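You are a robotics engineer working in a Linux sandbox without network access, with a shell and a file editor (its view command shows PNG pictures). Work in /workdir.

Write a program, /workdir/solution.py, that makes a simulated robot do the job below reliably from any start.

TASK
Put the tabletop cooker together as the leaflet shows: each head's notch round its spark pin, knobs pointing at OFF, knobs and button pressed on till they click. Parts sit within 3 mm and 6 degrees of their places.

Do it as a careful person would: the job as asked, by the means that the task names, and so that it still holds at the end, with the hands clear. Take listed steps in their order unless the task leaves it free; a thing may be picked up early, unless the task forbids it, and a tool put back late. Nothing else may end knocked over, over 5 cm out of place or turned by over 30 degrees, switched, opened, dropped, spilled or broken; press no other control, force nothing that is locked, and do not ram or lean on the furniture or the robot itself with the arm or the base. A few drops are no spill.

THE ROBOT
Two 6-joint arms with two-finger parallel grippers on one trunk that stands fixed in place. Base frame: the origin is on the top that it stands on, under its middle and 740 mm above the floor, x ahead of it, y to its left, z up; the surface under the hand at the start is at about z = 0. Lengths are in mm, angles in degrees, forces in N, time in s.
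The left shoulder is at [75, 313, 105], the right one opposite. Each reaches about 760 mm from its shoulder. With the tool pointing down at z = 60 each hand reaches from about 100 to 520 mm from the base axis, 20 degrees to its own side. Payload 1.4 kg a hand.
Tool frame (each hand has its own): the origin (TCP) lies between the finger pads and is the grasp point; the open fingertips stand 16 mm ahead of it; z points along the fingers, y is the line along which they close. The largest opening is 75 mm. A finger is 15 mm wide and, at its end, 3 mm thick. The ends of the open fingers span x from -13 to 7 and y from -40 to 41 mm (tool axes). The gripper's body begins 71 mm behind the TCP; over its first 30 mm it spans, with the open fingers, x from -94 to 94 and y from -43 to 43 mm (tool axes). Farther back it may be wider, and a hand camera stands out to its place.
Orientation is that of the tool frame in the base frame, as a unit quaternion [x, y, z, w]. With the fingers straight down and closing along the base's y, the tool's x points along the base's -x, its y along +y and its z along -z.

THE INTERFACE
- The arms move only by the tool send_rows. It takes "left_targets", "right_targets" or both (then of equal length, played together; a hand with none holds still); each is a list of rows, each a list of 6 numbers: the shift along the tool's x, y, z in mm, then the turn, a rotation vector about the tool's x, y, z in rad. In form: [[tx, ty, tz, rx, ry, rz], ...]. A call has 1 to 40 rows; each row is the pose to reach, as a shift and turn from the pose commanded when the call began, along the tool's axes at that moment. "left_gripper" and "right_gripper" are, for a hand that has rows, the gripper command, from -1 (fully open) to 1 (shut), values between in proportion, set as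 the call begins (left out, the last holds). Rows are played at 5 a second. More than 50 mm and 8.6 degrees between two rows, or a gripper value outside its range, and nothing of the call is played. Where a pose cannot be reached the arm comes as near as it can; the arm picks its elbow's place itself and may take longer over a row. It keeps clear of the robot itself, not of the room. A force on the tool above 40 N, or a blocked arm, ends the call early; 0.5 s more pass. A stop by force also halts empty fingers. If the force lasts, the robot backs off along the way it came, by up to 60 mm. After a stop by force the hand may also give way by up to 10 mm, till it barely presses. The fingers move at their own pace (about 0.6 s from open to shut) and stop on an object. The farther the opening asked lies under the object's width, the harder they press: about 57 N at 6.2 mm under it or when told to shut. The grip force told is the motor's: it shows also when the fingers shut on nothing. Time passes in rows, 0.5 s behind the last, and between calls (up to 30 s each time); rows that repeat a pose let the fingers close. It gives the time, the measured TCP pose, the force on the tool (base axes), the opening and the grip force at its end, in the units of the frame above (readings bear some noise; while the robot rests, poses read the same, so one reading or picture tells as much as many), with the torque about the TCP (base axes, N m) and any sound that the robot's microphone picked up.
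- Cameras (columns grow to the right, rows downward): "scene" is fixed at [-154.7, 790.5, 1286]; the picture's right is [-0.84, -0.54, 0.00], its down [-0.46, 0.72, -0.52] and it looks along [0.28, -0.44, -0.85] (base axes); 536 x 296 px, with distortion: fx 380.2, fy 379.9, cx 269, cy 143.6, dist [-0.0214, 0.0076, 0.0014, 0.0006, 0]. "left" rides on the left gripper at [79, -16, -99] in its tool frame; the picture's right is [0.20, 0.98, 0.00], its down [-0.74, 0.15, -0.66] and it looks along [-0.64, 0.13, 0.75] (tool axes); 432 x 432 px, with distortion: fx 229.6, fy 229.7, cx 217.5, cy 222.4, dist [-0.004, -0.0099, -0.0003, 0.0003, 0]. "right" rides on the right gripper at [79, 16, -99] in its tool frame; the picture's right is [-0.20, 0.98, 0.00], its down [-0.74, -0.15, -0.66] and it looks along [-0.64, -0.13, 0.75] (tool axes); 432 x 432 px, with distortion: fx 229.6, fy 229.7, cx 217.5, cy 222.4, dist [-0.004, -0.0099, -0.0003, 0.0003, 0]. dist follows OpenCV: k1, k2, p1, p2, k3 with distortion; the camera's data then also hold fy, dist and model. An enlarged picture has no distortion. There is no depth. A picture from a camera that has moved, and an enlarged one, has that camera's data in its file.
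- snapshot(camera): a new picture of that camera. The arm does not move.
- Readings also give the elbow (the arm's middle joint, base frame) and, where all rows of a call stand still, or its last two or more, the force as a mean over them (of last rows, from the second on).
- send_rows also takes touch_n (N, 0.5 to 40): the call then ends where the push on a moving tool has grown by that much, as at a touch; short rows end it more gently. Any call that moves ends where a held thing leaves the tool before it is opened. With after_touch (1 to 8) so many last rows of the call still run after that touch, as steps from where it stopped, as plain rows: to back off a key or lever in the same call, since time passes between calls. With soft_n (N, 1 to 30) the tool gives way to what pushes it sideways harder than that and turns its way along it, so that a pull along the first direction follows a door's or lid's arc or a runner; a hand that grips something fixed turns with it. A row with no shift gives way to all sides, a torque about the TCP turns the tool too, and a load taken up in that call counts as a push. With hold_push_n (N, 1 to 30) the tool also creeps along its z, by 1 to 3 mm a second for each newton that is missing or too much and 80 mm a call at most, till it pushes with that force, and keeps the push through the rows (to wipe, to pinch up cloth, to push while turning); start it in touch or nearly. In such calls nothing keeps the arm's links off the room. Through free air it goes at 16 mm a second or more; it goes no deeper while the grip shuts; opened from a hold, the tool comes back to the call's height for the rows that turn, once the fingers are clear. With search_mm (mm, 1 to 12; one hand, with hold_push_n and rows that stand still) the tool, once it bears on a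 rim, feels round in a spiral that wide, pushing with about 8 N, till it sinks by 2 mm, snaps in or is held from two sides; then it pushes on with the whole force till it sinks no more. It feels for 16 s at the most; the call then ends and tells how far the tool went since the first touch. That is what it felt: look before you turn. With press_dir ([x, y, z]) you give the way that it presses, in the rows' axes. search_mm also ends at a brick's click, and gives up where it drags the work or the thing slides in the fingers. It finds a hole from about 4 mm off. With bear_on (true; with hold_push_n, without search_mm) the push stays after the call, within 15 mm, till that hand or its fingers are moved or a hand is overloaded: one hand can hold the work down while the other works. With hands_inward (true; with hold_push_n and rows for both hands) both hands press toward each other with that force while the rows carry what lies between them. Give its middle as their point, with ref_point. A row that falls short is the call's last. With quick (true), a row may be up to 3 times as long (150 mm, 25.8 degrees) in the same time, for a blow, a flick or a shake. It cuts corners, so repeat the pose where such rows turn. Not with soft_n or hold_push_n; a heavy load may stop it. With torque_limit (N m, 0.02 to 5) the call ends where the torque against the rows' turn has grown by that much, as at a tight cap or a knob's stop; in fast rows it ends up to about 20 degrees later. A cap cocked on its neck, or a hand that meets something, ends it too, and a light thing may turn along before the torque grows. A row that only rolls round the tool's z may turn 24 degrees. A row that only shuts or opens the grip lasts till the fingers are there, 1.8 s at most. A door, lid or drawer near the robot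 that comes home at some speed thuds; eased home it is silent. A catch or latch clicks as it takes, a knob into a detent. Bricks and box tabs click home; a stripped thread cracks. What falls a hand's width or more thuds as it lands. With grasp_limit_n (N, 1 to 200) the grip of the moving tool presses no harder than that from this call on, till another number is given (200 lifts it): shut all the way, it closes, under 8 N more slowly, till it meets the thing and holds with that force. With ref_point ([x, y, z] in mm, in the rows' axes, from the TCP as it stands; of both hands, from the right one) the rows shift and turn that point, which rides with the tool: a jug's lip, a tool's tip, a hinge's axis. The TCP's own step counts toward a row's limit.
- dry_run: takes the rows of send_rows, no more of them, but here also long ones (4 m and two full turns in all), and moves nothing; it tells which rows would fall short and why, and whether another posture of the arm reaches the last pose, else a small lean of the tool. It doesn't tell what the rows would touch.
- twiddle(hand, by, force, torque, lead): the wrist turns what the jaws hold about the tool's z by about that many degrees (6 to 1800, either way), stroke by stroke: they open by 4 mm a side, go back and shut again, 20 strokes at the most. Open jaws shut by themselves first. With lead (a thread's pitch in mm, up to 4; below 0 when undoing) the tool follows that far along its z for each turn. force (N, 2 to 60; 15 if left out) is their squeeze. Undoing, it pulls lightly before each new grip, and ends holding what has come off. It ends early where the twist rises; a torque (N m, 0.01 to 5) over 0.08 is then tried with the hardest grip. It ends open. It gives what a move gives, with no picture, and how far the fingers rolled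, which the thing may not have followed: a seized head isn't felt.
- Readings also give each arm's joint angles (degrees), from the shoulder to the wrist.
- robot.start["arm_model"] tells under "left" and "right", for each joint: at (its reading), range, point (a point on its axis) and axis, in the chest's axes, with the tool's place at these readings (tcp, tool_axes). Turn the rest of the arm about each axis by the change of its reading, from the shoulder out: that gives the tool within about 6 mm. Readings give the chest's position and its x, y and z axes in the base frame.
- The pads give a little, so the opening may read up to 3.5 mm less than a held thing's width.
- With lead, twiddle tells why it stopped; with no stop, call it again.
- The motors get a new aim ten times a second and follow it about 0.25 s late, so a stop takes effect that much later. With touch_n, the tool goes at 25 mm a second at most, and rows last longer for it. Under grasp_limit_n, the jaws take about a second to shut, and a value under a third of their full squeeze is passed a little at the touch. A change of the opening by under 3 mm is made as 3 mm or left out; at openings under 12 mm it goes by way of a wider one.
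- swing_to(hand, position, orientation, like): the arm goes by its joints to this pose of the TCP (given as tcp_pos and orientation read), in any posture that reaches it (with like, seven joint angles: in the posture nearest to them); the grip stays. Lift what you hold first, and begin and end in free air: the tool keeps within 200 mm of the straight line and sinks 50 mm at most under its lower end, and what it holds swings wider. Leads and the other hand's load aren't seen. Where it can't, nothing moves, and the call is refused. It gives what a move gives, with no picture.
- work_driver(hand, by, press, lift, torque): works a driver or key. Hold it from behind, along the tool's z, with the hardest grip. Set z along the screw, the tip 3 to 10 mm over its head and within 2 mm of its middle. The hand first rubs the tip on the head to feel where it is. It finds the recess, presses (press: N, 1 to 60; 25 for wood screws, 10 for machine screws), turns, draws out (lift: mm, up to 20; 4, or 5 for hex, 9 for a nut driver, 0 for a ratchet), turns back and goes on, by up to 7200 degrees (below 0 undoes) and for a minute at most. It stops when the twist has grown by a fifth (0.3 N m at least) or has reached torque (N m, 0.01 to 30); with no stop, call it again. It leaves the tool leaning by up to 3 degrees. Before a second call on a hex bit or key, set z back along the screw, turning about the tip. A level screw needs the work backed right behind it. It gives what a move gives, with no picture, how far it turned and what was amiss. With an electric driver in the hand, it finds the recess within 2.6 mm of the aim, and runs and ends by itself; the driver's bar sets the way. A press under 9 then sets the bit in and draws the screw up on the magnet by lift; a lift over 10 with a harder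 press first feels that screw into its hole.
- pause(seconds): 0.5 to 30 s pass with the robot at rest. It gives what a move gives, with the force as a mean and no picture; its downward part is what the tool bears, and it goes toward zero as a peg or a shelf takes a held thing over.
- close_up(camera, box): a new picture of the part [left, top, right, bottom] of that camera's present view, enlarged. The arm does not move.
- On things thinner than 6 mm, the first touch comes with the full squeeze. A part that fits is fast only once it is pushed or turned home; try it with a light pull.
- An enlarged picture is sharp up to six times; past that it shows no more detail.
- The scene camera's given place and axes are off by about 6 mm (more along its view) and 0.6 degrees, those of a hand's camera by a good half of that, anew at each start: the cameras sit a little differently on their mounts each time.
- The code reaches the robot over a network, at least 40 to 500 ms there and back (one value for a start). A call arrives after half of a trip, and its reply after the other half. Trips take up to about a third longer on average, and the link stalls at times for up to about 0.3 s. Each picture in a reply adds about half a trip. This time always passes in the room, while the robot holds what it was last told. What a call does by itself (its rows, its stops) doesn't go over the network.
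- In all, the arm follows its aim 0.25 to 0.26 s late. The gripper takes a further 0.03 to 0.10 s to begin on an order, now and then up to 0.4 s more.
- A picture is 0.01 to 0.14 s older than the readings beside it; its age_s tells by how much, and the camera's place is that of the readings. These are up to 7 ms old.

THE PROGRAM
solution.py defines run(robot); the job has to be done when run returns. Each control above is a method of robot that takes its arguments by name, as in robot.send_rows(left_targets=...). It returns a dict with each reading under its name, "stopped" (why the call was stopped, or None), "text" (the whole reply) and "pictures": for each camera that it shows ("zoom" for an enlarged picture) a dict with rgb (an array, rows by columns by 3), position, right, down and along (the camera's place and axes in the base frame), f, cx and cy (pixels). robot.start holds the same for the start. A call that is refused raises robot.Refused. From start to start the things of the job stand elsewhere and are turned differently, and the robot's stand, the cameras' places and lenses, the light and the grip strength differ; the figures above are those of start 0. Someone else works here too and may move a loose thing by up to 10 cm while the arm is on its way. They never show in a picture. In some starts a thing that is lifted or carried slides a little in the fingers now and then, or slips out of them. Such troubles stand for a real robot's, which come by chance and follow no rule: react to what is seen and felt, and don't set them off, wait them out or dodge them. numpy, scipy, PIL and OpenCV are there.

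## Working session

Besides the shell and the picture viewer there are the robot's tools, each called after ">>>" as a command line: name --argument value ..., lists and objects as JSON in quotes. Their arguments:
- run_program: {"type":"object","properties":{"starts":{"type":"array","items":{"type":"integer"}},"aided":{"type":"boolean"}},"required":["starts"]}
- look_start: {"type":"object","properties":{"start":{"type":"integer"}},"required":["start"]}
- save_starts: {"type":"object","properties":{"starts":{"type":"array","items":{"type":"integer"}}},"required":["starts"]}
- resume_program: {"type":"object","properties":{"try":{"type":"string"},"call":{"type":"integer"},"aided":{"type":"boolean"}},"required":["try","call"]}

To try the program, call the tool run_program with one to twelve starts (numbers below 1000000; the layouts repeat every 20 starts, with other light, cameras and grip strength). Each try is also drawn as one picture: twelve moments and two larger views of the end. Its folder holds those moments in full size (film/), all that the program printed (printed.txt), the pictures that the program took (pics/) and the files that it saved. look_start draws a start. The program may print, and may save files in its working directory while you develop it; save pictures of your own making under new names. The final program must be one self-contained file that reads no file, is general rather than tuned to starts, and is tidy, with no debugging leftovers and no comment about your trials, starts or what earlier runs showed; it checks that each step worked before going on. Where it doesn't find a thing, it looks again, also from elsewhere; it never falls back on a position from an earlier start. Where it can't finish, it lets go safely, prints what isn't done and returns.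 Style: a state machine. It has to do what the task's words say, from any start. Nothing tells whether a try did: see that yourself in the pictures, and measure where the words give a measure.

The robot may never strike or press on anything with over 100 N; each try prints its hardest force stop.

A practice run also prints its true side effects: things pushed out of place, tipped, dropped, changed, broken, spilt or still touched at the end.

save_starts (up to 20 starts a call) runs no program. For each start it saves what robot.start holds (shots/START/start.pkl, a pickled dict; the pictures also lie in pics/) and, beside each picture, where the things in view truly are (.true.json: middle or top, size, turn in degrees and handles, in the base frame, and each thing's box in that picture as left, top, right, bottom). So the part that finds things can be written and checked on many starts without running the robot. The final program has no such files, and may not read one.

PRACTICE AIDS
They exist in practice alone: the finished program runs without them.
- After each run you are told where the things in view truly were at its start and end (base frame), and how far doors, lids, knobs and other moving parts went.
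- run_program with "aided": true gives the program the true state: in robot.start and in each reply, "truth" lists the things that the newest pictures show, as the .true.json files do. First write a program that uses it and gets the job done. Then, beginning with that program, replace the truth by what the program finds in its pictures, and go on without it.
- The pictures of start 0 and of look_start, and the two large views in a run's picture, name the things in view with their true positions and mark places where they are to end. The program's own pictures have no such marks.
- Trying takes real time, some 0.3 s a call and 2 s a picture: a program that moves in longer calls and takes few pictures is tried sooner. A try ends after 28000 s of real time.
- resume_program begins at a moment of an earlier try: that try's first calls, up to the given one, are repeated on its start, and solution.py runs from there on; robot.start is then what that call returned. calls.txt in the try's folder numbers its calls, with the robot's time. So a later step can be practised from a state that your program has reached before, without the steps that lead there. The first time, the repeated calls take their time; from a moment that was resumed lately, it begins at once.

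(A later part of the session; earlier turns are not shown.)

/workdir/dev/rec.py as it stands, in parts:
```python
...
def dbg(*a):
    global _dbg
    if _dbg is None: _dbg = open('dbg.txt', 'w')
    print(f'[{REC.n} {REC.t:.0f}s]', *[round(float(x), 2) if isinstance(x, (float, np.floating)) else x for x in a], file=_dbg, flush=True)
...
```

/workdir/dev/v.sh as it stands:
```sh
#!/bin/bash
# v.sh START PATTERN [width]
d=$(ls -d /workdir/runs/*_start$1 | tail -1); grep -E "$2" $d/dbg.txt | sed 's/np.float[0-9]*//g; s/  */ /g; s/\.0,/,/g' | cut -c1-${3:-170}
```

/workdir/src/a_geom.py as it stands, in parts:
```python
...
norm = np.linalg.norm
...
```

>>> run_program --starts '[0,1,4,10,12,13]' --aided true

```text
start 0: the program ran to its end; ended at 658 s after 498 calls; force stops 0; side effects: none; picture: runs/012_start0/film.png
truly, at the start (base frame, mm): tabletop cooker middle [358.0, 130.0, 41.0], turned -90.0 degrees; drip ring middle [220.0, 548.0, 14.0], turned -171.0 degrees; burner head middle [413.0, 362.0, 20.0], turned -115.0 degrees; flame ring middle [373.0, 558.0, 17.0], turned 47.0 degrees; burner lid middle [204.0, 338.0, 12.0], turned -6.0 degrees; pan support middle [522.0, 516.0, 28.0], turned -85.0 degrees; drip ring middle [244.0, -268.0, 16.0], turned -27.0 degrees; burner head middle [398.0, -110.0, 20.0], turned -68.0 degrees; flame ring middle [454.0, -198.0, 17.0], turned 33.0 degrees; burner lid middle [253.0, -80.0, 16.0], turned -80.0 degrees; pan support middle [452.0, -316.0, 28.0], turned -104.0 degrees; cooker knob middle [585.0, 376.0, 14.0], turned 85.0 degrees; cooker knob middle [529.0, -140.0, 19.0], turned -98.0 degrees; spark button middle [365.0, 488.0, 19.0], turned 72.0 degrees; drying board middle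 [353.0, -191.0, 5.0], turned -93.0 degrees; drying board middle [373.0, 445.0, 5.0], turned -90.0 degrees
truly, at the end (base frame, mm): tabletop cooker middle [358.0, 130.0, 41.0], turned -90.0 degrees; drip ring middle [386.0, 208.0, 62.0], turned 98.0 degrees; burner lid middle [204.0, 338.0, 12.0], turned -6.0 degrees; pan support middle [522.0, 516.0, 28.0], turned -85.0 degrees; drip ring middle [386.0, 51.0, 62.0], turned -13.0 degrees; burner head middle [386.0, 52.0, 70.0], turned -90.0 degrees; burner lid middle [386.0, 52.0, 88.0], turned -66.0 degrees; pan support middle [453.0, -316.0, 28.0], turned -104.0 degrees; cooker knob middle [585.0, 376.0, 14.0], turned 85.0 degrees; cooker knob middle [530.0, -140.0, 19.0], turned -98.0 degrees; spark button middle [365.0, 488.0, 19.0], turned 72.0 degrees; drying board middle [373.0, 445.0, 5.0], turned -90.0 degrees; drying board middle [353.0, -191.0, 5.0], turned -93.0 degrees
GRASP: row 1 steps farther than a row can; nothing moved
GRASP: the fingers missed the lid
SURVEY: row 1 steps farther than a row can; nothing moved
SURVEY: row 1 steps farther than a row can; nothing moved
SURVEY: row 1 steps farther than a row can; nothing moved
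SURVEY: row 1 steps farther than a row can; nothing moved
SURVEY: row 1 steps farther than a row can; nothing moved
Not fitted: lid, pan support, pan support, knob, knob, spark button

start 1: the program ran to its end; ended at 708 s after 621 calls; force stops 0; side effects: none; picture: runs/012_start1/film.png
truly, at the start (base frame, mm): tabletop cooker middle [344.0, 76.0, 41.0], turned -92.0 degrees; drip ring middle [311.0, 485.0, 16.0], turned 101.0 degrees; burner head middle [413.0, 312.0, 20.0], turned -115.0 degrees; flame ring middle [313.0, 329.0, 17.0], turned 77.0 degrees; burner lid middle [208.0, 295.0, 14.0], turned 27.0 degrees; pan support middle [483.0, 528.0, 28.0], turned 93.0 degrees; drip ring middle [283.0, -338.0, 16.0], turned -27.0 degrees; burner head middle [413.0, -152.0, 20.0], turned -65.0 degrees; flame ring middle [324.0, -153.0, 17.0], turned 57.0 degrees; burner lid middle [216.0, -163.0, 16.0], turned 124.0 degrees; pan support middle [466.0, -363.0, 28.0], turned 159.0 degrees; cooker knob middle [484.0, 332.0, 24.0], turned -100.0 degrees; cooker knob middle [493.0, -152.0, 24.0], turned -90.0 degrees; spark button middle [304.0, 387.0, 19.0], turned 24.0 degrees; drying board middle [373.0, -235.0, 5.0], turned -90.0 degrees; drying board middle [373.0, 395.0, 5.0], turned -90.0 degrees
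truly, at the end (base frame, mm): tabletop cooker middle [344.0, 76.0, 41.0], turned -92.0 degrees; drip ring middle [375.0, 153.0, 62.0], turned 42.0 degrees; burner head middle [375.0, 153.0, 70.0], turned -92.0 degrees; flame ring middle [375.0, 152.0, 81.0], turned 44.0 degrees; burner lid middle [375.0, 152.0, 88.0], turned 36.0 degrees; pan support middle [376.0, 152.0, 79.0], turned 88.0 degrees; drip ring middle [370.0, -3.0, 62.0], turned 12.0 degrees; burner head middle [369.0, -4.0, 70.0], turned -92.0 degrees; flame ring middle [368.0, -4.0, 81.0], turned 70.0 degrees; burner lid middle [368.0, -4.0, 88.0], turned -142.0 degrees; pan support middle [369.0, -4.0, 79.0], turned 178.0 degrees; cooker knob middle [257.0, 157.0, 72.0], turned -92.0 degrees; cooker knob middle [251.0, 1.0, 72.0], turned -92.0 degrees; spark button middle [254.0, 79.0, 67.0], turned -40.0 degrees; drying board middle [373.0, 395.0, 5.0], turned -90.0 degrees; drying board middle [373.0, -235.0, 5.0], turned -90.0 degrees
CARRY: the right arm stopped: stopped in row 9 (right hand): the held thing left the tool; the commanded pose is now the measured one
CARRY: no clear way for the left hand
The cooker is put together.

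start 4: the program ran to its end; ended at 626 s after 561 calls; force stops 0; side effects: none; picture: runs/012_start4/film.png
truly, at the start (base frame, mm): tabletop cooker middle [358.0, 130.0, 41.0], turned -90.0 degrees; drip ring middle [231.0, 573.0, 13.0], turned 107.0 degrees; burner head middle [413.0, 362.0, 20.0], turned -115.0 degrees; flame ring middle [324.0, 353.0, 17.0], turned -68.0 degrees; burner lid middle [209.0, 346.0, 14.0], turned -32.0 degrees; pan support middle [526.0, 529.0, 28.0], turned 144.0 degrees; drip ring middle [334.0, -226.0, 16.0], turned -124.0 degrees; burner head middle [413.0, -102.0, 20.0], turned -65.0 degrees; flame ring middle [317.0, -70.0, 17.0], turned 98.0 degrees; burner lid middle [205.0, -100.0, 13.0], turned -128.0 degrees; pan support middle [497.0, -247.0, 28.0], turned 169.0 degrees; cooker knob middle [566.0, 401.0, 14.0], turned 64.0 degrees; cooker knob middle [493.0, -102.0, 24.0], turned -90.0 degrees; spark button middle [361.0, 425.0, 19.0], turned -90.0 degrees; drying board middle [373.0, -185.0, 5.0], turned -90.0 degrees; drying board middle [373.0, 445.0, 5.0], turned -90.0 degrees
truly, at the end (base frame, mm): tabletop cooker middle [358.0, 130.0, 41.0], turned -90.0 degrees; drip ring middle [386.0, 208.0, 62.0], turned 36.0 degrees; burner head middle [386.0, 208.0, 70.0], turned -90.0 degrees; flame ring middle [387.0, 208.0, 81.0], turned -97.0 degrees; burner lid middle [387.0, 209.0, 88.0], turned -116.0 degrees; pan support middle [386.0, 208.0, 79.0], turned 90.0 degrees; drip ring middle [385.0, 52.0, 62.0], turned -95.0 degrees; burner head middle [386.0, 52.0, 70.0], turned -90.0 degrees; flame ring middle [386.0, 52.0, 81.0], turned 143.0 degrees; burner lid middle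 [386.0, 52.0, 88.0], turned -16.0 degrees; pan support middle [386.0, 52.0, 79.0], turned -90.0 degrees; cooker knob middle [268.0, 208.0, 72.0], turned -90.0 degrees; cooker knob middle [268.0, 52.0, 72.0], turned -89.0 degrees; spark button middle [268.0, 130.0, 67.0], turned -149.0 degrees; drying board middle [373.0, 445.0, 5.0], turned -90.0 degrees; drying board middle [373.0, -185.0, 5.0], turned -90.0 degrees
CARRY: no clear way for the left hand
The cooker is put together.

start 10: the program ran to its end; ended at 661 s after 561 calls; force stops 0; side effects: none; picture: runs/012_start10/film.png
truly, at the start (base frame, mm): tabletop cooker middle [358.0, 80.0, 41.0], turned -90.0 degrees; drip ring middle [234.0, 517.0, 15.0], turned -129.0 degrees; burner head middle [443.0, 323.0, 20.0], turned 118.0 degrees; flame ring middle [330.0, 312.0, 17.0], turned -86.0 degrees; burner lid middle [229.0, 291.0, 16.0], turned 56.0 degrees; pan support middle [417.0, 530.0, 28.0], turned 65.0 degrees; drip ring middle [266.0, -363.0, 15.0], turned -21.0 degrees; burner head middle [409.0, -166.0, 20.0], turned -70.0 degrees; flame ring middle [329.0, -159.0, 17.0], turned -95.0 degrees; pan support middle [434.0, -326.0, 33.0], turned 7.0 degrees; cooker knob middle [537.0, 370.0, 20.0], turned 104.0 degrees; cooker knob middle [518.0, -200.0, 24.0], turned -36.0 degrees; spark button middle [329.0, 370.0, 19.0], turned 176.0 degrees; drying board middle [362.0, -245.0, 5.0], turned -95.0 degrees; drying board middle [364.0, 398.0, 5.0], turned -86.0 degrees; cooker leaflet middle [643.0, 80.0, 133.0], turned -90.0 degrees
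truly, at the end (base frame, mm): tabletop cooker middle [358.0, 80.0, 41.0], turned -90.0 degrees; drip ring middle [386.0, 158.0, 62.0], turned 143.0 degrees; burner head middle [387.0, 158.0, 70.0], turned -90.0 degrees; flame ring middle [387.0, 158.0, 81.0], turned -102.0 degrees; burner lid middle [387.0, 158.0, 88.0], turned -4.0 degrees; pan support middle [386.0, 159.0, 79.0], turned 0.0 degrees; drip ring middle [386.0, 1.0, 62.0], turned 52.0 degrees; burner head middle [386.0, 1.0, 70.0], turned -90.0 degrees; flame ring middle [387.0, 2.0, 81.0], turned -79.0 degrees; burner lid middle [387.0, 1.0, 88.0], turned -150.0 degrees; pan support middle [386.0, 2.0, 79.0], turned 0.0 degrees; cooker knob middle [268.0, 158.0, 72.0], turned -90.0 degrees; cooker knob middle [268.0, 2.0, 72.0], turned -90.0 degrees; spark button middle [268.0, 80.0, 67.0], turned 116.0 degrees; drying board middle [364.0, 398.0, 5.0], turned -86.0 degrees; drying board middle [362.0, -245.0, 5.0], turned -95.0 degrees
The cooker is put together.

start 12: the program ran to its end; ended at 725 s after 566 calls; force stops 0; side effects: none; picture: runs/012_start12/film.png
truly, at the start (base frame, mm): tabletop cooker middle [379.0, 225.0, 41.0], turned -91.0 degrees; drip ring middle [267.0, 576.0, 16.0], turned -64.0 degrees; burner head middle [413.0, 462.0, 20.0], turned -115.0 degrees; flame ring middle [324.0, 458.0, 17.0], turned 175.0 degrees; burner lid middle [253.0, 462.0, 16.0], turned -90.0 degrees; pan support middle [479.0, 615.0, 28.0], turned 56.0 degrees; drip ring middle [265.0, -173.0, 16.0], turned 43.0 degrees; burner head middle [413.0, -2.0, 20.0], turned -65.0 degrees; flame ring middle [301.0, -40.0, 17.0], turned -44.0 degrees; burner lid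 middle [228.0, -11.0, 16.0], turned -7.0 degrees; pan support middle [449.0, -214.0, 28.0], turned 65.0 degrees; cooker knob middle [578.0, 492.0, 14.0], turned 23.0 degrees; cooker knob middle [526.0, -38.0, 24.0], turned 47.0 degrees; spark button middle [361.0, 525.0, 19.0], turned -90.0 degrees; drying board middle [373.0, 545.0, 5.0], turned -90.0 degrees; drying board middle [373.0, -85.0, 5.0], turned -90.0 degrees
truly, at the end (base frame, mm): tabletop cooker middle [379.0, 225.0, 41.0], turned -91.0 degrees; drip ring middle [408.0, 303.0, 62.0], turned -108.0 degrees; burner head middle [407.0, 302.0, 70.0], turned -91.0 degrees; flame ring middle [408.0, 303.0, 81.0], turned 145.0 degrees; burner lid middle [408.0, 302.0, 88.0], turned -135.0 degrees; pan support middle [408.0, 302.0, 79.0], turned -1.0 degrees; drip ring middle [406.0, 146.0, 62.0], turned 103.0 degrees; burner head middle [406.0, 147.0, 70.0], turned -90.0 degrees; flame ring middle [406.0, 147.0, 81.0], turned -13.0 degrees; burner lid middle [407.0, 148.0, 88.0], turned 37.0 degrees; pan support middle [407.0, 147.0, 79.0], turned 180.0 degrees; cooker knob middle [290.0, 304.0, 72.0], turned -91.0 degrees; cooker knob middle [288.0, 148.0, 72.0], turned -90.0 degrees; spark button middle [289.0, 226.0, 67.0], turned -150.0 degrees; drying board middle [376.0, 545.0, 5.0], turned -90.0 degrees; drying board middle [373.0, -85.0, 5.0], turned -90.0 degrees
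CARRY: no clear way for the left hand
The cooker is put together.

start 13: the program ran to its end; ended at 627 s after 596 calls; force stops 0; side effects: none; picture: runs/012_start13/film.png
truly, at the start (base frame, mm): tabletop cooker middle [313.0, 128.0, 41.0], turned -92.0 degrees; drip ring middle [180.0, 502.0, 16.0], turned -78.0 degrees; burner head middle [385.0, 350.0, 20.0], turned 26.0 degrees; flame ring middle [283.0, 362.0, 17.0], turned -90.0 degrees; burner lid middle [172.0, 348.0, 16.0], turned -66.0 degrees; pan support middle [381.0, 589.0, 28.0], turned 82.0 degrees; drip ring middle [260.0, -236.0, 16.0], turned -24.0 degrees; burner head middle [355.0, -98.0, 20.0], turned -66.0 degrees; burner lid middle [195.0, -95.0, 16.0], turned -91.0 degrees; pan support middle [466.0, -259.0, 28.0], turned -71.0 degrees; cooker knob middle [492.0, 395.0, 20.0], turned -52.0 degrees; cooker knob middle [453.0, -119.0, 24.0], turned 3.0 degrees; spark button middle [311.0, 425.0, 19.0], turned -90.0 degrees; drying board middle [323.0, 445.0, 5.0], turned -90.0 degrees; drying board middle [313.0, -180.0, 5.0], turned -91.0 degrees; napkin middle [104.0, 839.0, 17.0], its own corners [[75.0, 813.0, 1.0], [20.0, 874.0, 10.0], [144.0, 982.0, 1.0], [176.0, 742.0, 4.0]], 32% lying open
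truly, at the end (base frame, mm): tabletop cooker middle [313.0, 128.0, 41.0], turned -92.0 degrees; drip ring middle [344.0, 205.0, 62.0], turned -167.0 degrees; burner head middle [343.0, 205.0, 70.0], turned -91.0 degrees; flame ring middle [343.0, 205.0, 81.0], turned -121.0 degrees; burner lid middle [344.0, 205.0, 88.0], turned -171.0 degrees; pan support middle [344.0, 205.0, 79.0], turned -2.0 degrees; drip ring middle [339.0, 49.0, 62.0], turned 5.0 degrees; burner head middle [339.0, 49.0, 70.0], turned -91.0 degrees; flame ring middle [338.0, 49.0, 81.0], turned -62.0 degrees; burner lid middle [338.0, 49.0, 88.0], turned -63.0 degrees; pan support middle [339.0, 49.0, 79.0], turned -2.0 degrees; cooker knob middle [225.0, 208.0, 72.0], turned -92.0 degrees; cooker knob middle [221.0, 53.0, 72.0], turned -91.0 degrees; spark button middle [223.0, 131.0, 67.0], turned -167.0 degrees; drying board middle [323.0, 445.0, 5.0], turned -90.0 degrees; drying board middle [313.0, -180.0, 5.0], turned -91.0 degrees
The cooker is put together.
```

```bash
cd /workdir; dev/v.sh 0 . 220| grep -B6 -A8 -m1 SETB; dev/v.sh 0 . 220| grep -B7 -A8 "missed"; for s in 1 4 12; do echo $s; dev/v.sh $s . 220 | grep -v == | grep -B4 -A6 "no clear"; done
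```

```text
[326 440s] == CHECK
[330 442s] sight lid (40.3 -77.4 25.3 y-0.3 t1.7) 0.73 74 | cooker [ 0.9 -0.4 1.9 0.3 -0.3 0.4] 0.79 328
[330 442s] CHECK lid 0 [ 0.3 0.6 0.4 -1.2 -1.2 -0.3] 0.73
[330 442s] == PLAN
[330 442s] plan lid 1 (207.3 338.0 5.2 y4.3 t24.3) left cost 14.51 14.51 hold (0, 0, 9.5) lean 15 goal (388.6 208.2 80.9 y30.0 t0.0) [[30, -58, 148, 64, 25, 64], [-15, 12, 83, 72, -1, -2]]
[330 442s] == GRASP
[331 445s] SETBACK row 1 steps farther than a row can; nothing moved
[331 445s] == RECOVER
[337 451s] == SURVEY
[371 501s] examine knob (394.0 48.0 56.0 y0.0 t0.0) []
[373 505s] examine knob (568.0 370.0 9.0 y0.0 t0.0) [((0.79), '(587.1 378.2 0.8 y174.8 t1.0)'), ((0.79), '(587.0 378.2 0.9 y174.8 t1.0)')]
[373 505s] == PLAN
[373 505s] plan lid 1 (207.3 338.0 5.2 y4.3 t24.3) left cost 14.51 14.51 hold (0, 0, 9.5) lean 15 goal (388.6 208.2 80.9 y30.0 t0.0) [[30, -58, 148, 64, 25, 64], [-15, 12, 83, 72, -1, -2]]
[373 505s] == GRASP
[379 515s] pre [-2.8 -3.6 -2.7 -0.9 -0.1 -0.1] 0.78 76
[373 505s] examine knob (568.0 370.0 9.0 y0.0 t0.0) [((0.79), '(587.1 378.2 0.8 y174.8 t1.0)'), ((0.79), '(587.0 378.2 0.9 y174.8 t1.0)')]
[373 505s] == PLAN
[373 505s] plan lid 1 (207.3 338.0 5.2 y4.3 t24.3) left cost 14.51 14.51 hold (0, 0, 9.5) lean 15 goal (388.6 208.2 80.9 y30.0 t0.0) [[30, -58, 148, 64, 25, 64], [-15, 12, 83, 72, -1, -2]]
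[373 505s] == GRASP
[379 515s] pre [-2.8 -3.6 -2.7 -0.9 -0.1 -0.1] 0.78 76
[383 520s] at [-33.5 20. -91.1 -0.4 0.7 -0.2] [0. 0.9 1.3]
[384 521s] width 0.0 43.7
[384 521s] SETBACK the fingers missed the lid
[384 521s] == RECOVER
[390 528s] == SURVEY
[406 549s] SETBACK row 1 steps farther than a row can; nothing moved
[406 549s] == RECOVER
[412 556s] == SURVEY
[428 576s] SETBACK row 1 steps farther than a row can; nothing moved
[428 576s] == RECOVER
[434 583s] == SURVEY
1
[387 452s] plan lid 1 (213.4 294.3 7.0 y0.1 t32.2) left cost 24.21 24.21 hold (0, 0, 9.5) lean -50 goal (379.5 153.6 80.9 y-152.2 t0.0) [[9, 7, 114, 79, 9, -2], [-52, 19, 97, 71, -49, 82]]
[391 458s] pre [-0.8 -0.8 1.1 0.2 0.7 0. ] 0.89 76
[394 461s] at [ 0.2 0.2 0.9 -0.2 0.2 -0.2] [-4. 0. -0.1]
[395 462s] width 50.4 53.0
[396 464s] SETBACK no clear way for the left hand
[399 469s] down 5 [-0.6 -0.2 -0.6 0.1 -0. 0. ] [3.3 1.4 3.2]
[405 475s] examine lid (272.0 326.0 10.0 y29.9 t0.0) [((0.92), '(270.1 320.7 8.3 y29.7 t0.7)'), ((0.92), '(270.1 320.7 8.3 y29.7 t0.8)')]
[407 478s] again [((0.92), '(270.1 320.7 8.3 y29.7 t0.7)'), ((0.91), '(270.1 320.7 8.3 y29.7 t0.8)'), ((0.92), '(270.1 320.7 8.3 y29.8 t0.7)'), ((0.91), '(270.1 320.7 8.3 y29.9 t0.8)'), ((0.91), '(270.1 320.7 8.3 y29.9 t
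[407 478s] plan lid 1 (270.1 320.7 8.3 y29.7 t0.7) left cost 3.71 3.71 hold (0, 0, 9.5) lean 5 goal (379.5 153.6 80.9 y12.8 t0.0) [[5, -3, 116, 64, 0, 5], [-24, 23, 68, 85, 0, -7]]
[411 482s] pre [ 1. 0.8 -0.4 0. -1.5 -0. ] 0.82 76
[415 486s] at [ 0.2 -0.1 1.2 -0. 0.1 -0.2] [-1.6 -0.1 -0.2]
4
[310 345s] plan lid 1 (211.5 345.5 8.2 y0.1 t33.4) left cost 20.54 20.54 hold (0, 0, 9.5) lean -40 goal (387.7 208.4 80.9 y-149.5 t0.0) [[31, 2, 117, 75, 15, 5], [-40, 20, 89, 81, -38, 73]]
[314 351s] pre [-0.8 -2.5 0.1 -0.6 0.7 -0.1] 0.9 84
[316 354s] at [ 0. -0. -0.6 0.3 -0.2 -0.2] [-0.6 0.7 1.2]
[317 355s] width 50.7 53.2
[318 356s] SETBACK no clear way for the left hand
[321 362s] down 5 [ 0.4 -0.2 0.3 -0.2 0. 0.1] [1.1 0.4 5.3]
[327 368s] examine lid (260.0 438.0 10.0 y-45.0 t0.0) [((0.92), '(260.9 438.4 9.2 y-45.0 t0.9)'), ((0.92), '(260.9 438.4 9.2 y-45.0 t0.9)')]
[329 371s] again [((0.92), '(260.9 438.4 9.2 y-45.0 t0.9)'), ((0.92), '(260.9 438.4 9.2 y-45.0 t0.9)'), ((0.92), '(260.9 438.4 9.2 y-44.9 t0.9)'), ((0.91), '(260.9 438.4 9.2 y-45.1 t0.9)'), ((0.91), '(260.9 438.4 9.2 y-4
[329 371s] plan lid 1 (260.9 438.4 9.2 y-44.9 t0.9) left cost 3.72 3.72 hold (0, 0, 9.5) lean 5 goal (387.7 208.4 80.9 y-89.5 t0.0) [[34, 5, 108, 64, 0, 0], [-15, 21, 71, 84, 1, -4]]
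[333 374s] pre [ 0.5 0.3 -0.8 1. -1.3 -0. ] 0.83 75
[337 378s] at [ 0.8 0.2 0.7 0. 0.1 -0.3] [-0.8 -0.1 0.5]
12
[477 608s] plan knob 1 (582.5 494.6 -1.3 y113.3 t2.2) left cost inf 26.33 hold (0, 0, 9) lean -35 goal (136.0 96.0 3.0 y-90.0 t10.0) [[35, 65, 28, 80, 34, -93], [-74, 27, 91, 85, -2, 3]]
[483 622s] pre [-1.1 -2.9 -0.4 -1. 0.7 -0.4] 0.68 109
[487 627s] at [ 0.8 -0.6 -6. 0. -0.2 -0.1] [-0.4 3.5 3.5]
[488 628s] width 34.4 53.2
[489 630s] SETBACK no clear way for the left hand
[494 638s] down 5 [-0.1 1. -2.5 0.2 -0.2 0.1] [1.8 0.9 2.5]
[495 639s] down 10 [ 0.1 0.8 -2.7 0.2 -0.4 0.1] [1.2 1.9 3. ]
[501 647s] examine knob (400.0 470.0 10.0 y90.0 t0.0) [((0.8), '(399.1 469.0 10.3 y89.3 t0.8)'), ((0.79), '(399.1 469.0 10.4 y89.3 t0.8)')]
[501 647s] plan knob 1 (399.1 469.0 10.3 y89.3 t0.8) left cost 1.68 1.68 hold (0, 0, 22) lean 0 goal (290.2 304.3 57.5 y-0.2 t0.0) [[32, 29, 74, 76, -2, -56], [0, -1, 100, 79, -1, 2]]
[505 654s] pre [-0.2 1. -0.7 -0. -0.2 0.1] 0.88 104
[509 658s] at [-0.5 0.4 1.5 0. 0.1 0.2] [0.5 0.4 0. ]
```

```bash
cd /workdir/dev && export OMP_NUM_THREADS=1 OPENBLAS_NUM_THREADS=1; ./v.sh 1 . 200 | grep -v == | grep -B4 -A4 "left the tool"; ./v.sh 13 "lowered|pressed|eased" | tail -12; cat > st.py <<'E'
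import sys,glob,re,collections,numpy as np
np.set_printoptions(precision=2,suppress=True,linewidth=200)
num=lambda s:[float(x) for x in re.findall(r'-?\d+\.?\d*',s)]
C=collections.defaultdict(list); L=collections.defaultdict(list); P=collections.defaultdict(list); A=collections.defaultdict(list); S=collections.defaultdict(list); D=collections.defaultdict(list)
for d in sorted(sum([glob.glob(f'/workdir/runs/{a}_start*') for a in sys.argv[1:]],[])):
    kind=None; low=False; n=0; tag=d.split('/')[-1].replace('_start','/')
    for l in open(d+'/dbg.txt'):
        t,l=l.strip().split('] ',1) if l[0]=='[' else ('',l)
        if l.startswith('plan'): kind=re.match(r'plan (\D+) ',l)[1]; n=0; low=False
        elif l.startswith('pre '): P[kind].append(num(l)[-2])
        elif l.startswith('sight'): S[kind].append([num(l.split('|')[0])[-2],num(l)[-2]])
        elif l.startswith('CHECK'): C[kind].append(num(l)[1:])
        elif l.startswith('lowered'):
            if not low: A[kind].append(n); D[kind].append(num(l)[2])
            else: print(tag,t,kind,'rubbed',D[kind][-1],num(l)[2])
            low=True
        elif l.strip().startswith('held'):
            v=num(l); n+=1
            if low: L[kind].append(v[6:12]); low=False
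            elif np.linalg.norm(v[:3])>(4 if n==1 else 2) or np.linalg.norm(v[3:6])>(4 if n==1 else 3): print(tag,t,kind,'slide',n,v[:6])
for k in C:
    c=np.array(C[k]); print(f'{k:12s}',len(c),'check',c.mean(0)[:3],'max',abs(c).max(0)[:6],'sup',c[:,6].min(),'| low way',np.median(L[k],0)[:3],'| depth',min(D[k]),max(D[k]),'| pre',min(P[k]),'sight',np.min(S[k],0),'aims %.1f %d'%(np.mean(A[k]),max(A[k])))
E
python3 st.py 012
```

```text
[293 342s] plan lid 0 (217.0 -161.6 7.7 y0.0 t0.2) right cost 4.28 4.28 hold (0, 0, 9.5) lean 10 goal (373.5 -2.3 80.9 y12.8 t0.0) [[38, -13, 123, 58, 0, 27], [42, 34, 50, 84, -1, 18]]
[298 349s] pre [ 0.6 -0.8 -0.7 -0.2 -1.5 -0. ] 0.82 82
[302 353s] at [-0. 0.3 -0.1 -0. -0. -0.1] [4.1 1.8 1.5]
[303 354s] width 50.7 52.7
[305 358s] SETBACK the right arm stopped: stopped in row 9 (right hand): the held thing left the tool; the commanded pose is now the measured one
[344 401s] examine lid (480.0 336.0 9.0 y0.0 t0.0) [((0.34), '(489.2 326.3 3.5 y-0.8 t16.9)'), ((0.29), '(484.3 329.8 3.9 y0.7 t34.8)')]
[346 404s] examine lid (488.0 -156.0 9.0 y0.0 t0.0) [((0.39), '(501.2 -159.6 16.1 y-0.6 t36.7)'), ((0.36), '(497.2 -143.8 6.7 y-1.4 t20.8)')]
[348 407s] examine lid (284.0 -106.0 9.0 y0.0 t0.0) [((0.88), '(287.8 -107.6 7.7 y-0.0 t2.2)'), ((0.88), '(287.8 -107.6 7.7 y-0.0 t2.2)')]
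[350 410s] again [((0.85), '(287.8 -107.6 7.7 y-0.0 t2.2)'), ((0.85), '(287.8 -107.6 7.7 y-0.0 t2.2)'), ((0.85), '(287.8 -107.6 7.7 y-0.1 t2.2)'), ((0.85), '(287.8 -107.6 7.7 y0.2 t2.2)'), ((0.85), '(
[530 559s] lowered [-0. 0.4 0.7 -0.1 -0.3 -0.2] [ 2.2 -1.2 7.1] []
[533 561s] pressed 12 [-0.8 -0.3 0. -0.1 -0.5 -0.2] [ 1.6 1. 12.5] []
[534 562s] pressed 17 [-0.7 0.1 -0.5 -0.3 -0.8 -0.2] [ 1.3 0.2 16.1] []
[535 563s] pressed 22 [-0. 0.3 -1.8 -0.3 -0.9 -0.2] [ 4.2 -1.6 23. ] ['heard: snap']
[536 564s] eased [-0.8 0.5 -0.5 -0.2 -0.7 -0.2] [-0.4 0.8 0.3] []
[564 593s] lowered [ 1.7 -1.2 12.7 -1.2 -1.4 0.1] [ 1.3 -1.7 17.7] []
[565 597s] lowered [ 1.8 -0.7 12.7 -1.4 -1.5 -0.2] [ 0. -1.1 16.6] []
[566 601s] lowered [ 1.5 -1.1 12.8 -1.5 -1.1 -0.1] [ 1.1 -0.5 16.5] []
[582 614s] lowered [ 0.3 0.2 2.5 -0.3 -0.3 0. ] [ 3.8 -1.7 8.1] []
[585 616s] pressed 12 [ 0.3 0.4 1.9 -0.5 -0.3 0. ] [ 1.5 -0.8 12.7] []
[586 617s] pressed 17 [ 0.5 0.6 0.8 -0.6 -0.6 0.3] [ 2.2 -3.1 16.3] ['heard: snap']
[587 618s] eased [-0.1 0.6 1.5 -0.6 -0.5 0. ] [-2.8 3.7 2. ] []
012/1 [374 440s lid slide 4 [-3.0, 0.6, 2.0, 0.3, 4.2, -0.0]
012/12 [115 176s drip ring slide 1 [2.7, -1.3, -2.9, 0.7, -0.1, -0.1]
012/13 [344 358s lid slide 3 [-3.3, -0.2, 2.4, -0.1, 4.1, 0.0]
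012/13 [565 597s spark button rubbed 12.7 12.7
012/13 [566 601s spark button rubbed 12.7 12.8
drip ring    12 check [ 0.17 -0.07  0.12] max [1.3 0.8 0.6 0.4 0.5 0.3] sup 0.8 | low way [-1.05  0.    0.55] | depth -1.4 1.2 | pre 0.52 sight [0.66 0.53] aims 4.6 7
burner head  12 check [-0.23 -0.15  0.3 ] max [0.8 0.9 0.7 0.4 0.6 0.4] sup 0.79 | low way [0.   0.15 0.1 ] | depth -1.1 -0.2 | pre 0.77 sight [0.67 0.56] aims 4.6 8
flame ring   12 check [ 0.02 -0.1   0.32] max [1.1 1.4 0.8 0.4 0.5 0.3] sup 0.85 | low way [-0.3 -0.1 -0.3] | depth -0.8 0.6 | pre 0.79 sight [0.68 0.63] aims 3.4 4
lid          11 check [-0.01  0.08  0.03] max [1.5 1.3 0.4 1.3 1.8 0.3] sup 0.56 | low way [-0.1  0.1 -0.2] | depth -0.8 0.3 | pre 0.75 sight [0.47 0.59] aims 4.1 5
pan support  10 check [0.23 0.05 0.08] max [0.8 0.6 0.3 0.1 0.2 0.4] sup 0.62 | low way [-0.35 -0.2  -0.4 ] | depth -0.8 1.1 | pre 0.74 sight [0.55 0.62] aims 4.5 6
knob         10 check [-0.23  0.05 -0.26] max [0.4 0.6 0.9 0.5 0.7 1.7] sup 0.78 | low way [ 0.2  -0.05 -1.1 ] | depth -0.1 1.2 | pre 0.68 sight [0.66 0.62] aims 3.3 5
spark button 5 check [-0.26  0.02  0.3 ] max [0.5 0.1 0.9 0.5 0.2 0.1] sup 0.87 | low way [ 0.2 -0.1 -2.8] | depth 1.2 12.7 | pre 0.77 sight [0.59 0.6 ] aims 4.3 9
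```

```bash
cd /workdir; ls; wc -l src/*; cat dev/mk.sh dev/ed.py dev/v.sh; cat src/a_geom.py src/b_solids.py src/c_models.py
```

```text
dev
pics
runs
shots
solution.py
src
start0
   83 src/a_geom.py
  127 src/b_solids.py
   82 src/c_models.py
  192 src/d_vision.py
   84 src/e_plan.py
  164 src/f_arm.py
   56 src/g_routes.py
   38 src/h_calib.py
  133 src/i_find.py
  105 src/j_moves.py
  110 src/k_bench.py
  313 src/l_job.py
 1487 total
#!/bin/bash
# mk.sh [extra]  : development build;  mk.sh final : the clean program
cd /workdir
if [ "$1" = final ]; then cat src/*.py | grep -v '#DBG' > solution.py; else cat src/*.py $1 dev/rec.py > solution.py; fi
python3 -m py_compile solution.py && rm -rf __pycache__
def sub(f,*prs):
    import glob
    f=glob.glob('/workdir/src/'+f+'*')[0] if '/' not in f else f
    s=open(f).read()
    for a,b in zip(prs[::2],prs[1::2]):
        assert s.count(a)==1,(a,s.count(a)); s=s.replace(a,b)
    open(f,'w').write(s)
#!/bin/bash
# v.sh START PATTERN [width]
d=$(ls -d /workdir/runs/*_start$1 | tail -1); grep -E "$2" $d/dbg.txt | sed 's/np.float[0-9]*//g; s/  */ /g; s/\.0,/,/g' | cut -c1-${3:-170}
import collections
import enum
import functools
import itertools

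import cv2
import numpy as np
from scipy.optimize import least_squares
from scipy.spatial import ConvexHull
from scipy.spatial.transform import Rotation

cv2.setNumThreads(1)

# ---------------------------------------------------------------- geometry
# Poses are 4 x 4 matrices in mm; angles are degrees, rotation vectors radians.

UP = np.array([0.0, 0.0, 1.0])
norm = np.linalg.norm


def pose(rot=None, at=(0, 0, 0)):
    m = np.eye(4)
    if rot is not None:
        m[:3, :3] = rot
    m[:3, 3] = at
    return m


def shift(x=0.0, y=0.0, z=0.0):
    return pose(at=(x, y, z))


def rot_of(vec):
    return cv2.Rodrigues(np.array(vec, float))[0]


def vec_of(rot):
    return Rotation.from_matrix(rot[:3, :3]).as_rotvec()


def turn(axis, degrees):
    return pose(rot_of(np.eye(3)["xyz".index(axis)] * np.radians(degrees)))


def inv(m):
    return pose(m[:3, :3].T, -m[:3, :3].T @ m[:3, 3])


def apply(m, points):
    return np.asarray(points, float) @ m[:3, :3].T + m[:3, 3]


def unit(v):
    return v / np.maximum(norm(v, axis=-1, keepdims=True), 1e-9)


def nudge(m, step):
    """The pose m shifted by step[:3] and turned by step[3:] about its own origin (outer axes)."""
    return pose(rot_of(step[3:]) @ m[:3, :3], m[:3, 3] + step[:3])


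def between(a, b):
    """The step that nudges pose a to pose b."""
    return np.r_[b[:3, 3] - a[:3, 3], vec_of(b[:3, :3] @ a[:3, :3].T)]


def yaw_of(m):
    return np.degrees(np.arctan2(m[1, 0] - m[0, 1], m[0, 0] + m[1, 1]))


def tilt_of(m):
    return np.degrees(np.arccos(np.clip(m[2, 2], -1, 1)))


def wrap(degrees, period=360.0):
    return (degrees + period / 2) % period - period / 2


def spread(mm, degrees):
    """Six standard deviations of a pose; each argument is one number or one for each axis."""
    return np.r_[np.ones(3) * mm, np.radians(np.ones(3) * degrees)]


# ---------------------------------------------------------------- solids
# A solid lists points and tangents on its edges, and tells how far rays go before they meet it.


def segments(ends, pitch):
    points, tangents = [], []
    for a, b in np.array(ends, float):
        n = max(2, int(round(norm(b - a) / pitch)))
        points.append(a + (b - a) * ((np.arange(n) + 0.5) / n)[:, None])
        tangents.append(np.tile(unit(b - a), (n, 1)))
    return np.vstack(points), np.vstack(tangents)


class Lathe:
    """A body of revolution about an upright axis; the profile lists (radius, height)."""

    def __init__(self, profile, at=(0, 0), count=48, dark=False, plain=(), notch=None):
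        self.profile, self.at, self.dark = np.array(profile, float), np.r_[at, 0.0], dark
        angle = (np.arange(count) + 0.5) * 2 * np.pi / count
        ring = np.c_[np.cos(angle), np.sin(angle), 0 * angle]
        rims = [(r, z) for i, (r, z) in enumerate(self.profile) if r > 0 and i not in plain]
        points = np.vstack([ring * r + UP * z for r, z in rims])
        keep = np.ones(len(points), bool)
        if notch:
            keep = (points[:, 0] < notch[0]) | (abs(points[:, 1]) > notch[1])
        self.points = points[keep] + self.at
        self.tangents = np.tile(np.cross(UP, ring), (len(rims), 1))[keep]
        self.walls = [(a[0], a[1], b[1]) for a, b in zip(self.profile, self.profile[1:])
                      if a[0] == b[0] > 0 and b[1] - a[1] > 3.2]
        low, high = self.profile[:, 1].min(), self.profile[:, 1].max()
        self.middle = self.at + UP * (low + high) / 2
        self.radius = np.hypot(self.profile[:, 0].max(), (high - low) / 2)

    def edges(self, eye):
        points, tangents = [self.points], [self.tangents]
        x, y, _ = eye - self.at
        for (r, low, high), side in itertools.product(self.walls, (-1, 1)):
            angle = np.arctan2(y, x) + side * np.arccos(min(1.0, r / max(np.hypot(x, y), 1e-6)))
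            foot = self.at + [r * np.cos(angle), r * np.sin(angle), 0]
            points.append(foot + np.outer(low + (high - low) * np.array([0.2, 0.5, 0.8]), UP))
            tangents.append(np.tile(UP, (3, 1)))
        return np.vstack(points), np.vstack(tangents)

    def hit(self, eye, rays):
        o = eye - self.at
        (r0, z0), (r1, z1) = self.profile[:-1].T[:, :, None], self.profile[1:].T[:, :, None]
        dd, od, oo = (rays[:, :2] ** 2).sum(1), rays[:, :2] @ o[:2], o[:2] @ o[:2]
        dz, flat = rays[:, 2], z0 == z1
        with np.errstate(all="ignore"):
            t = (z0 - o[2]) / dz
            r = np.sqrt(oo + t * (2 * od + t * dd))
            best = np.where(flat & ((r - r0) * (r - r1) <= 0) & (t > 0), t, np.inf)
            slope = (r1 - r0) / (z1 - z0)
            base = r0 + slope * (o[2] - z0)
            a, b, c = dd - (slope * dz) ** 2, od - base * slope * dz, oo - base ** 2
            root = np.sqrt(b * b - a * c)
            for t in ((-b - root) / a, (-b + root) / a):
                z = o[2] + t * dz
                best = np.where(((z - z0) * (z - z1) <= 0) & (t > 0) & (t < best), t, best)
        return best.min(0)


class Block:
    """A convex body, given by its corners."""

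    def __init__(self, corners, pitch=4.0, dark=False):
        self.corners, self.dark = np.array(corners, float), dark
        hull = ConvexHull(self.corners)
        self.planes = np.unique(hull.equations.round(6), axis=0)
        ends = sorted({tuple(sorted(set(hull.simplices[i]) & set(hull.simplices[j])))
                       for i, near in enumerate(hull.neighbors) for j in near
                       if hull.equations[i, :3] @ hull.equations[j, :3] < 0.9999})
        self.points, self.tangents = segments(self.corners[np.array(ends)], pitch)
        self.middle = self.corners.mean(0)
        self.radius = norm(self.corners - self.middle, axis=1).max()

    def edges(self, eye):
        return self.points, self.tangents

    def hit(self, eye, rays):
        along = self.planes[:, :3] @ rays.T
        with np.errstate(all="ignore"):
            t = -(self.planes[:, :3] @ eye + self.planes[:, 3])[:, None] / along
        enter = np.where(along < 0, t, 0).max(0)
        leave = np.where(along >= 0, t, np.inf).min(0)
        return np.where(enter < leave, enter, np.inf)


class Lines:
    """A chain of edges on another solid: the mark that tells which way a part points."""

    def __init__(self, corners):
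        self.points, self.tangents = segments(list(zip(corners, corners[1:])), 1.0)
        self.dark, self.middle, self.radius = False, self.points.mean(0), 0.0

    def edges(self, eye):
        return self.points, self.tangents

    def hit(self, eye, rays):
        return np.full(len(rays), np.inf)


def box(xs, ys, zs, yaw=0.0, bevel=0.0, **style):
    corners = np.array(list(itertools.product(xs, ys, zs)), float)
    if bevel:
        inward = np.sign(corners.mean(0) - corners) * bevel
        corners = np.vstack([corners + inward * (1 - axis) for axis in np.eye(3)])
    return Block(apply(turn("z", yaw), corners), **style)


def skin(solids):
    """Points spread over the edges of the solids."""
    points = np.vstack([solid.points for solid in solids])
    return points[np.unique((points / 2).round(), axis=0, return_index=True)[1]]


def first_hit(solids, eye, rays):
    """How far each unit ray from the eye goes before it meets one of the solids."""
    best = np.full(len(rays), np.inf)
    for solid in solids:
        to = solid.middle - eye
        near = np.flatnonzero(to @ to - (rays @ to) ** 2 < solid.radius ** 2)
        if len(near):
            best[near] = np.minimum(best[near], solid.hit(eye, rays[near]))
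    return best


# ---------------------------------------------------------------- the cooker, its parts and the hand
# The cooker's origin is the middle of its top; x points to its back, the side of the spark pins and
# of OFF. A part's origin is the middle of its underside; x points along its notch or pointer.

TOP, BOARD, OPEN = 56.0, 10.0, 75.0
BURNERS, SHAFTS, STEMS = [(40, -78), (40, 78)], [(-78, -78), (-78, 78)], [(-78, 0)]
SOCKETS = [(x + dx, y + dy) for x, y in BURNERS for dx in (-58, 58) for dy in (-58, 58)]

FITTINGS = (
    [Lathe([(8.4, 0), (8.4, 4.5), (8.05, 4.85), (5.05, 4.85), (4.7, 4.5), (4.7, 0)], at, 24, dark=True)
     for at in SOCKETS]
    + [Lathe([(30.9, 0), (30.9, 1.9), (29.9, 2.9), (14.3, 2.9), (14.3, 14.7), (13.3, 15.7), (0, 15.7)], at)
       for at in BURNERS]
    + [Lathe([(2, 2.9), (2, 23.6), (1, 24.6), (0, 24.6)], (x + 26.7, y), 8) for x, y in BURNERS]
    + [Lathe([(9, 0), (9, 0.8), (3, 0.8), (3, 11.8), (2, 12.8), (0, 12.8)], at, 24) for at in SHAFTS + STEMS])
CASING = [box((-120, 120), (-160, 160), (-TOP, 0))]
LEAFLET = [Block([(x, y, z) for y in (-212, 212) for x, z in ((5, 0), (95, 270), (220, 270), (220, 0))])]
ARM_FOOT = [Lathe([(48, 0), (48, 150), (0, 150)])]
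POST = [Lathe([(45, 0), (45, 300), (0, 300)])]

# A way to hold a part: the point between the pads, the level that the fingertips keep above, the
# part's width there, and the yaws by which the hold may be turned round the part.
Hold = collections.namedtuple("Hold", "point tips width yaws", defaults=[range(0, 360, 15)])


class Kind:
    """A kind of part. It looks the same when turned by its period; a round one has period 0.

    It sits at the level over the cooker's top. On its way down it meets a pin or a rim at each
    of the heights over its seat that entries lists. Spare holds serve to shift it, not to seat it.
    """

    def __init__(self, name, places, level, entries, period, holds, solids, spare_holds=()):
        self.name, self.entries, self.period, self.holds, self.solids = name, entries, period, holds, solids
        self.seats = [shift(x, y, level) for x, y in places]
        self.skin = skin(solids)
        self.radius, self.height = norm(self.skin[:, :2], axis=1).max(), max(s.points[:, 2].max() for s in solids)
        self.middle, self.spare_holds = UP * self.height / 2, list(spare_holds)


DRIP_RING = Kind("drip ring", BURNERS, -0.9, (25.5, 3.8), 0, [Hold((0, y, 9), 4.5, 2.5) for y in (-53, 53)], [
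    Lathe([(54, 0), (54, 11), (52.4, 11), (52, 3), (31, 3), (31, 0)], count=72, plain=(3, 5))])
HEAD = Kind("burner head", BURNERS, 3.6, (21.7, 12.8), 360, [Hold((0, 0, 9), 3, 56, range(0, 360, 10))], [
    Lathe([(28.8, 0), (28.8, 13.3), (27.8, 14.3), (16.85, 14.3), (16.85, 19.5), (15.85, 20.5), (11.8, 20.5), (11.8, 0)],
          plain=(7,), notch=(20, 5.7)),
    Lines([(27.1, 5.7, 14.3), (21.9, 5.7, 14.3), (21.9, -5.7, 14.3), (27.1, -5.7, 14.3)])])
FLAME_RING = Kind("flame ring", BURNERS, 17.0, (7,), 0, [Hold((0, 0, 9), 3, 45)], [
    Lathe([(23.1, 0.4), (23.1, 13.7), (22.6, 14.2), (18.25, 14.2), (17.4, 13.4), (17.4, 0.7)])])
LID = Kind("lid", BURNERS, 24.9, (6.7,), 0, [Hold((0, 0, 9.5), 2.5, 52)], [
    Lathe([(0, 0), (16, 0), (16, 6.7), (24, 6.7), (25.85, 8.6), (25.85, 10.1), (24, 12), (0, 12)], count=72, dark=True)])
SUPPORT = Kind("pan support", BURNERS, -0.8, (5.7,), 90, [Hold((x, 0, 41), 31, 6, (0, 90, 180, 270)) for x in (-40, 42)], [
    solid for yaw in (0, 90, 180, 270) for solid in (
        box((54.3, 61.7), (-61.7, 61.7), (16.5, 24), yaw, 0.8, dark=True),
        box((54.3, 61.7), (-2.85, 2.85), (16.5, 46), yaw, 0.8, dark=True),
        box((30.2, 61.7), (-2.85, 2.85), (36.4, 46), yaw, 0.8, dark=True),
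        Lathe([(0, 0), (1.9, 0), (3.8, 1.9), (3.8, 17.5), (0, 17.5)], turn("z", yaw)[:2, :2] @ [58, 58], 12, True))])
KNOB = Kind("knob", SHAFTS, 1.5, (11.5,), 360, [Hold((0, 0, 22), 14.5, 11.5, (0, 180))], [
    Lathe([(0, 0), (17.2, 0), (17.9, 0.7), (17.9, 12.4), (17.2, 13.1), (0, 13.1)], dark=True),
    box((-18.1, 18.1), (-5.9, 5.9), (12, 27.3), bevel=1.6, dark=True, pitch=1.5),
    Lines([(17, 1.3, 27.3), (3.9, 1.3, 27.3), (3.9, -1.3, 27.3), (17, -1.3, 27.3)])],
    [Hold((0, 0, 19), 10, 35, (90, 270)), Hold((0, 0, 9), 2.5, 35)])
BUTTON = Kind("spark button", STEMS, 0.8, (12,), 0, [Hold((0, 0, 12), 5, 20)], [
    Lathe([(10, 0), (10, 16.8), (8.8, 18), (8, 18), (0, 18)], count=36)])
ORDER = [DRIP_RING, HEAD, FLAME_RING, LID, SUPPORT, KNOB, BUTTON]
STEPS = [(kind, index) for kind in ORDER for index in range(len(kind.seats))]
RESTS_ON, PUSH_FITS = {FLAME_RING: HEAD, LID: FLAME_RING}, (KNOB, BUTTON)

FINGER = [[(5.12, 0.12, 16), (5.12, 2.92, 16), (-5.61, 0.15, 16.11), (-5.61, 1.5, 16.11)],
          [(5.38, 0.61, -11.28), (5.38, 7.65, -11.28), (-18.05, 0.1, 1.75), (-18.05, 5, 1.75)],
          [(6.13, 3.74, -55), (6.13, 25.47, -55), (-67.12, 3.14, -55), (-67.12, 29.34, -55)]]
SLIDE_RAIL = np.array(list(itertools.product((-94, 12), (-62, 62), (-100, -67))), float)
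PALM = np.array([(x, y, z) for z, front, side in ((-71, 94, 43), (-101, 122, 50))
                 for x in np.linspace(-94, front, 11) for y in np.linspace(-side, side, 5)])


@functools.lru_cache(maxsize=None)
def fingers(width, pitch=4.0):
    sections = np.array(FINGER) + [0, width / 2, 0]
    return [Block(np.vstack(pair) * [1, side, 1], pitch, dark=True)
            for side in (1, -1) for pair in zip(sections, sections[1:])]
```

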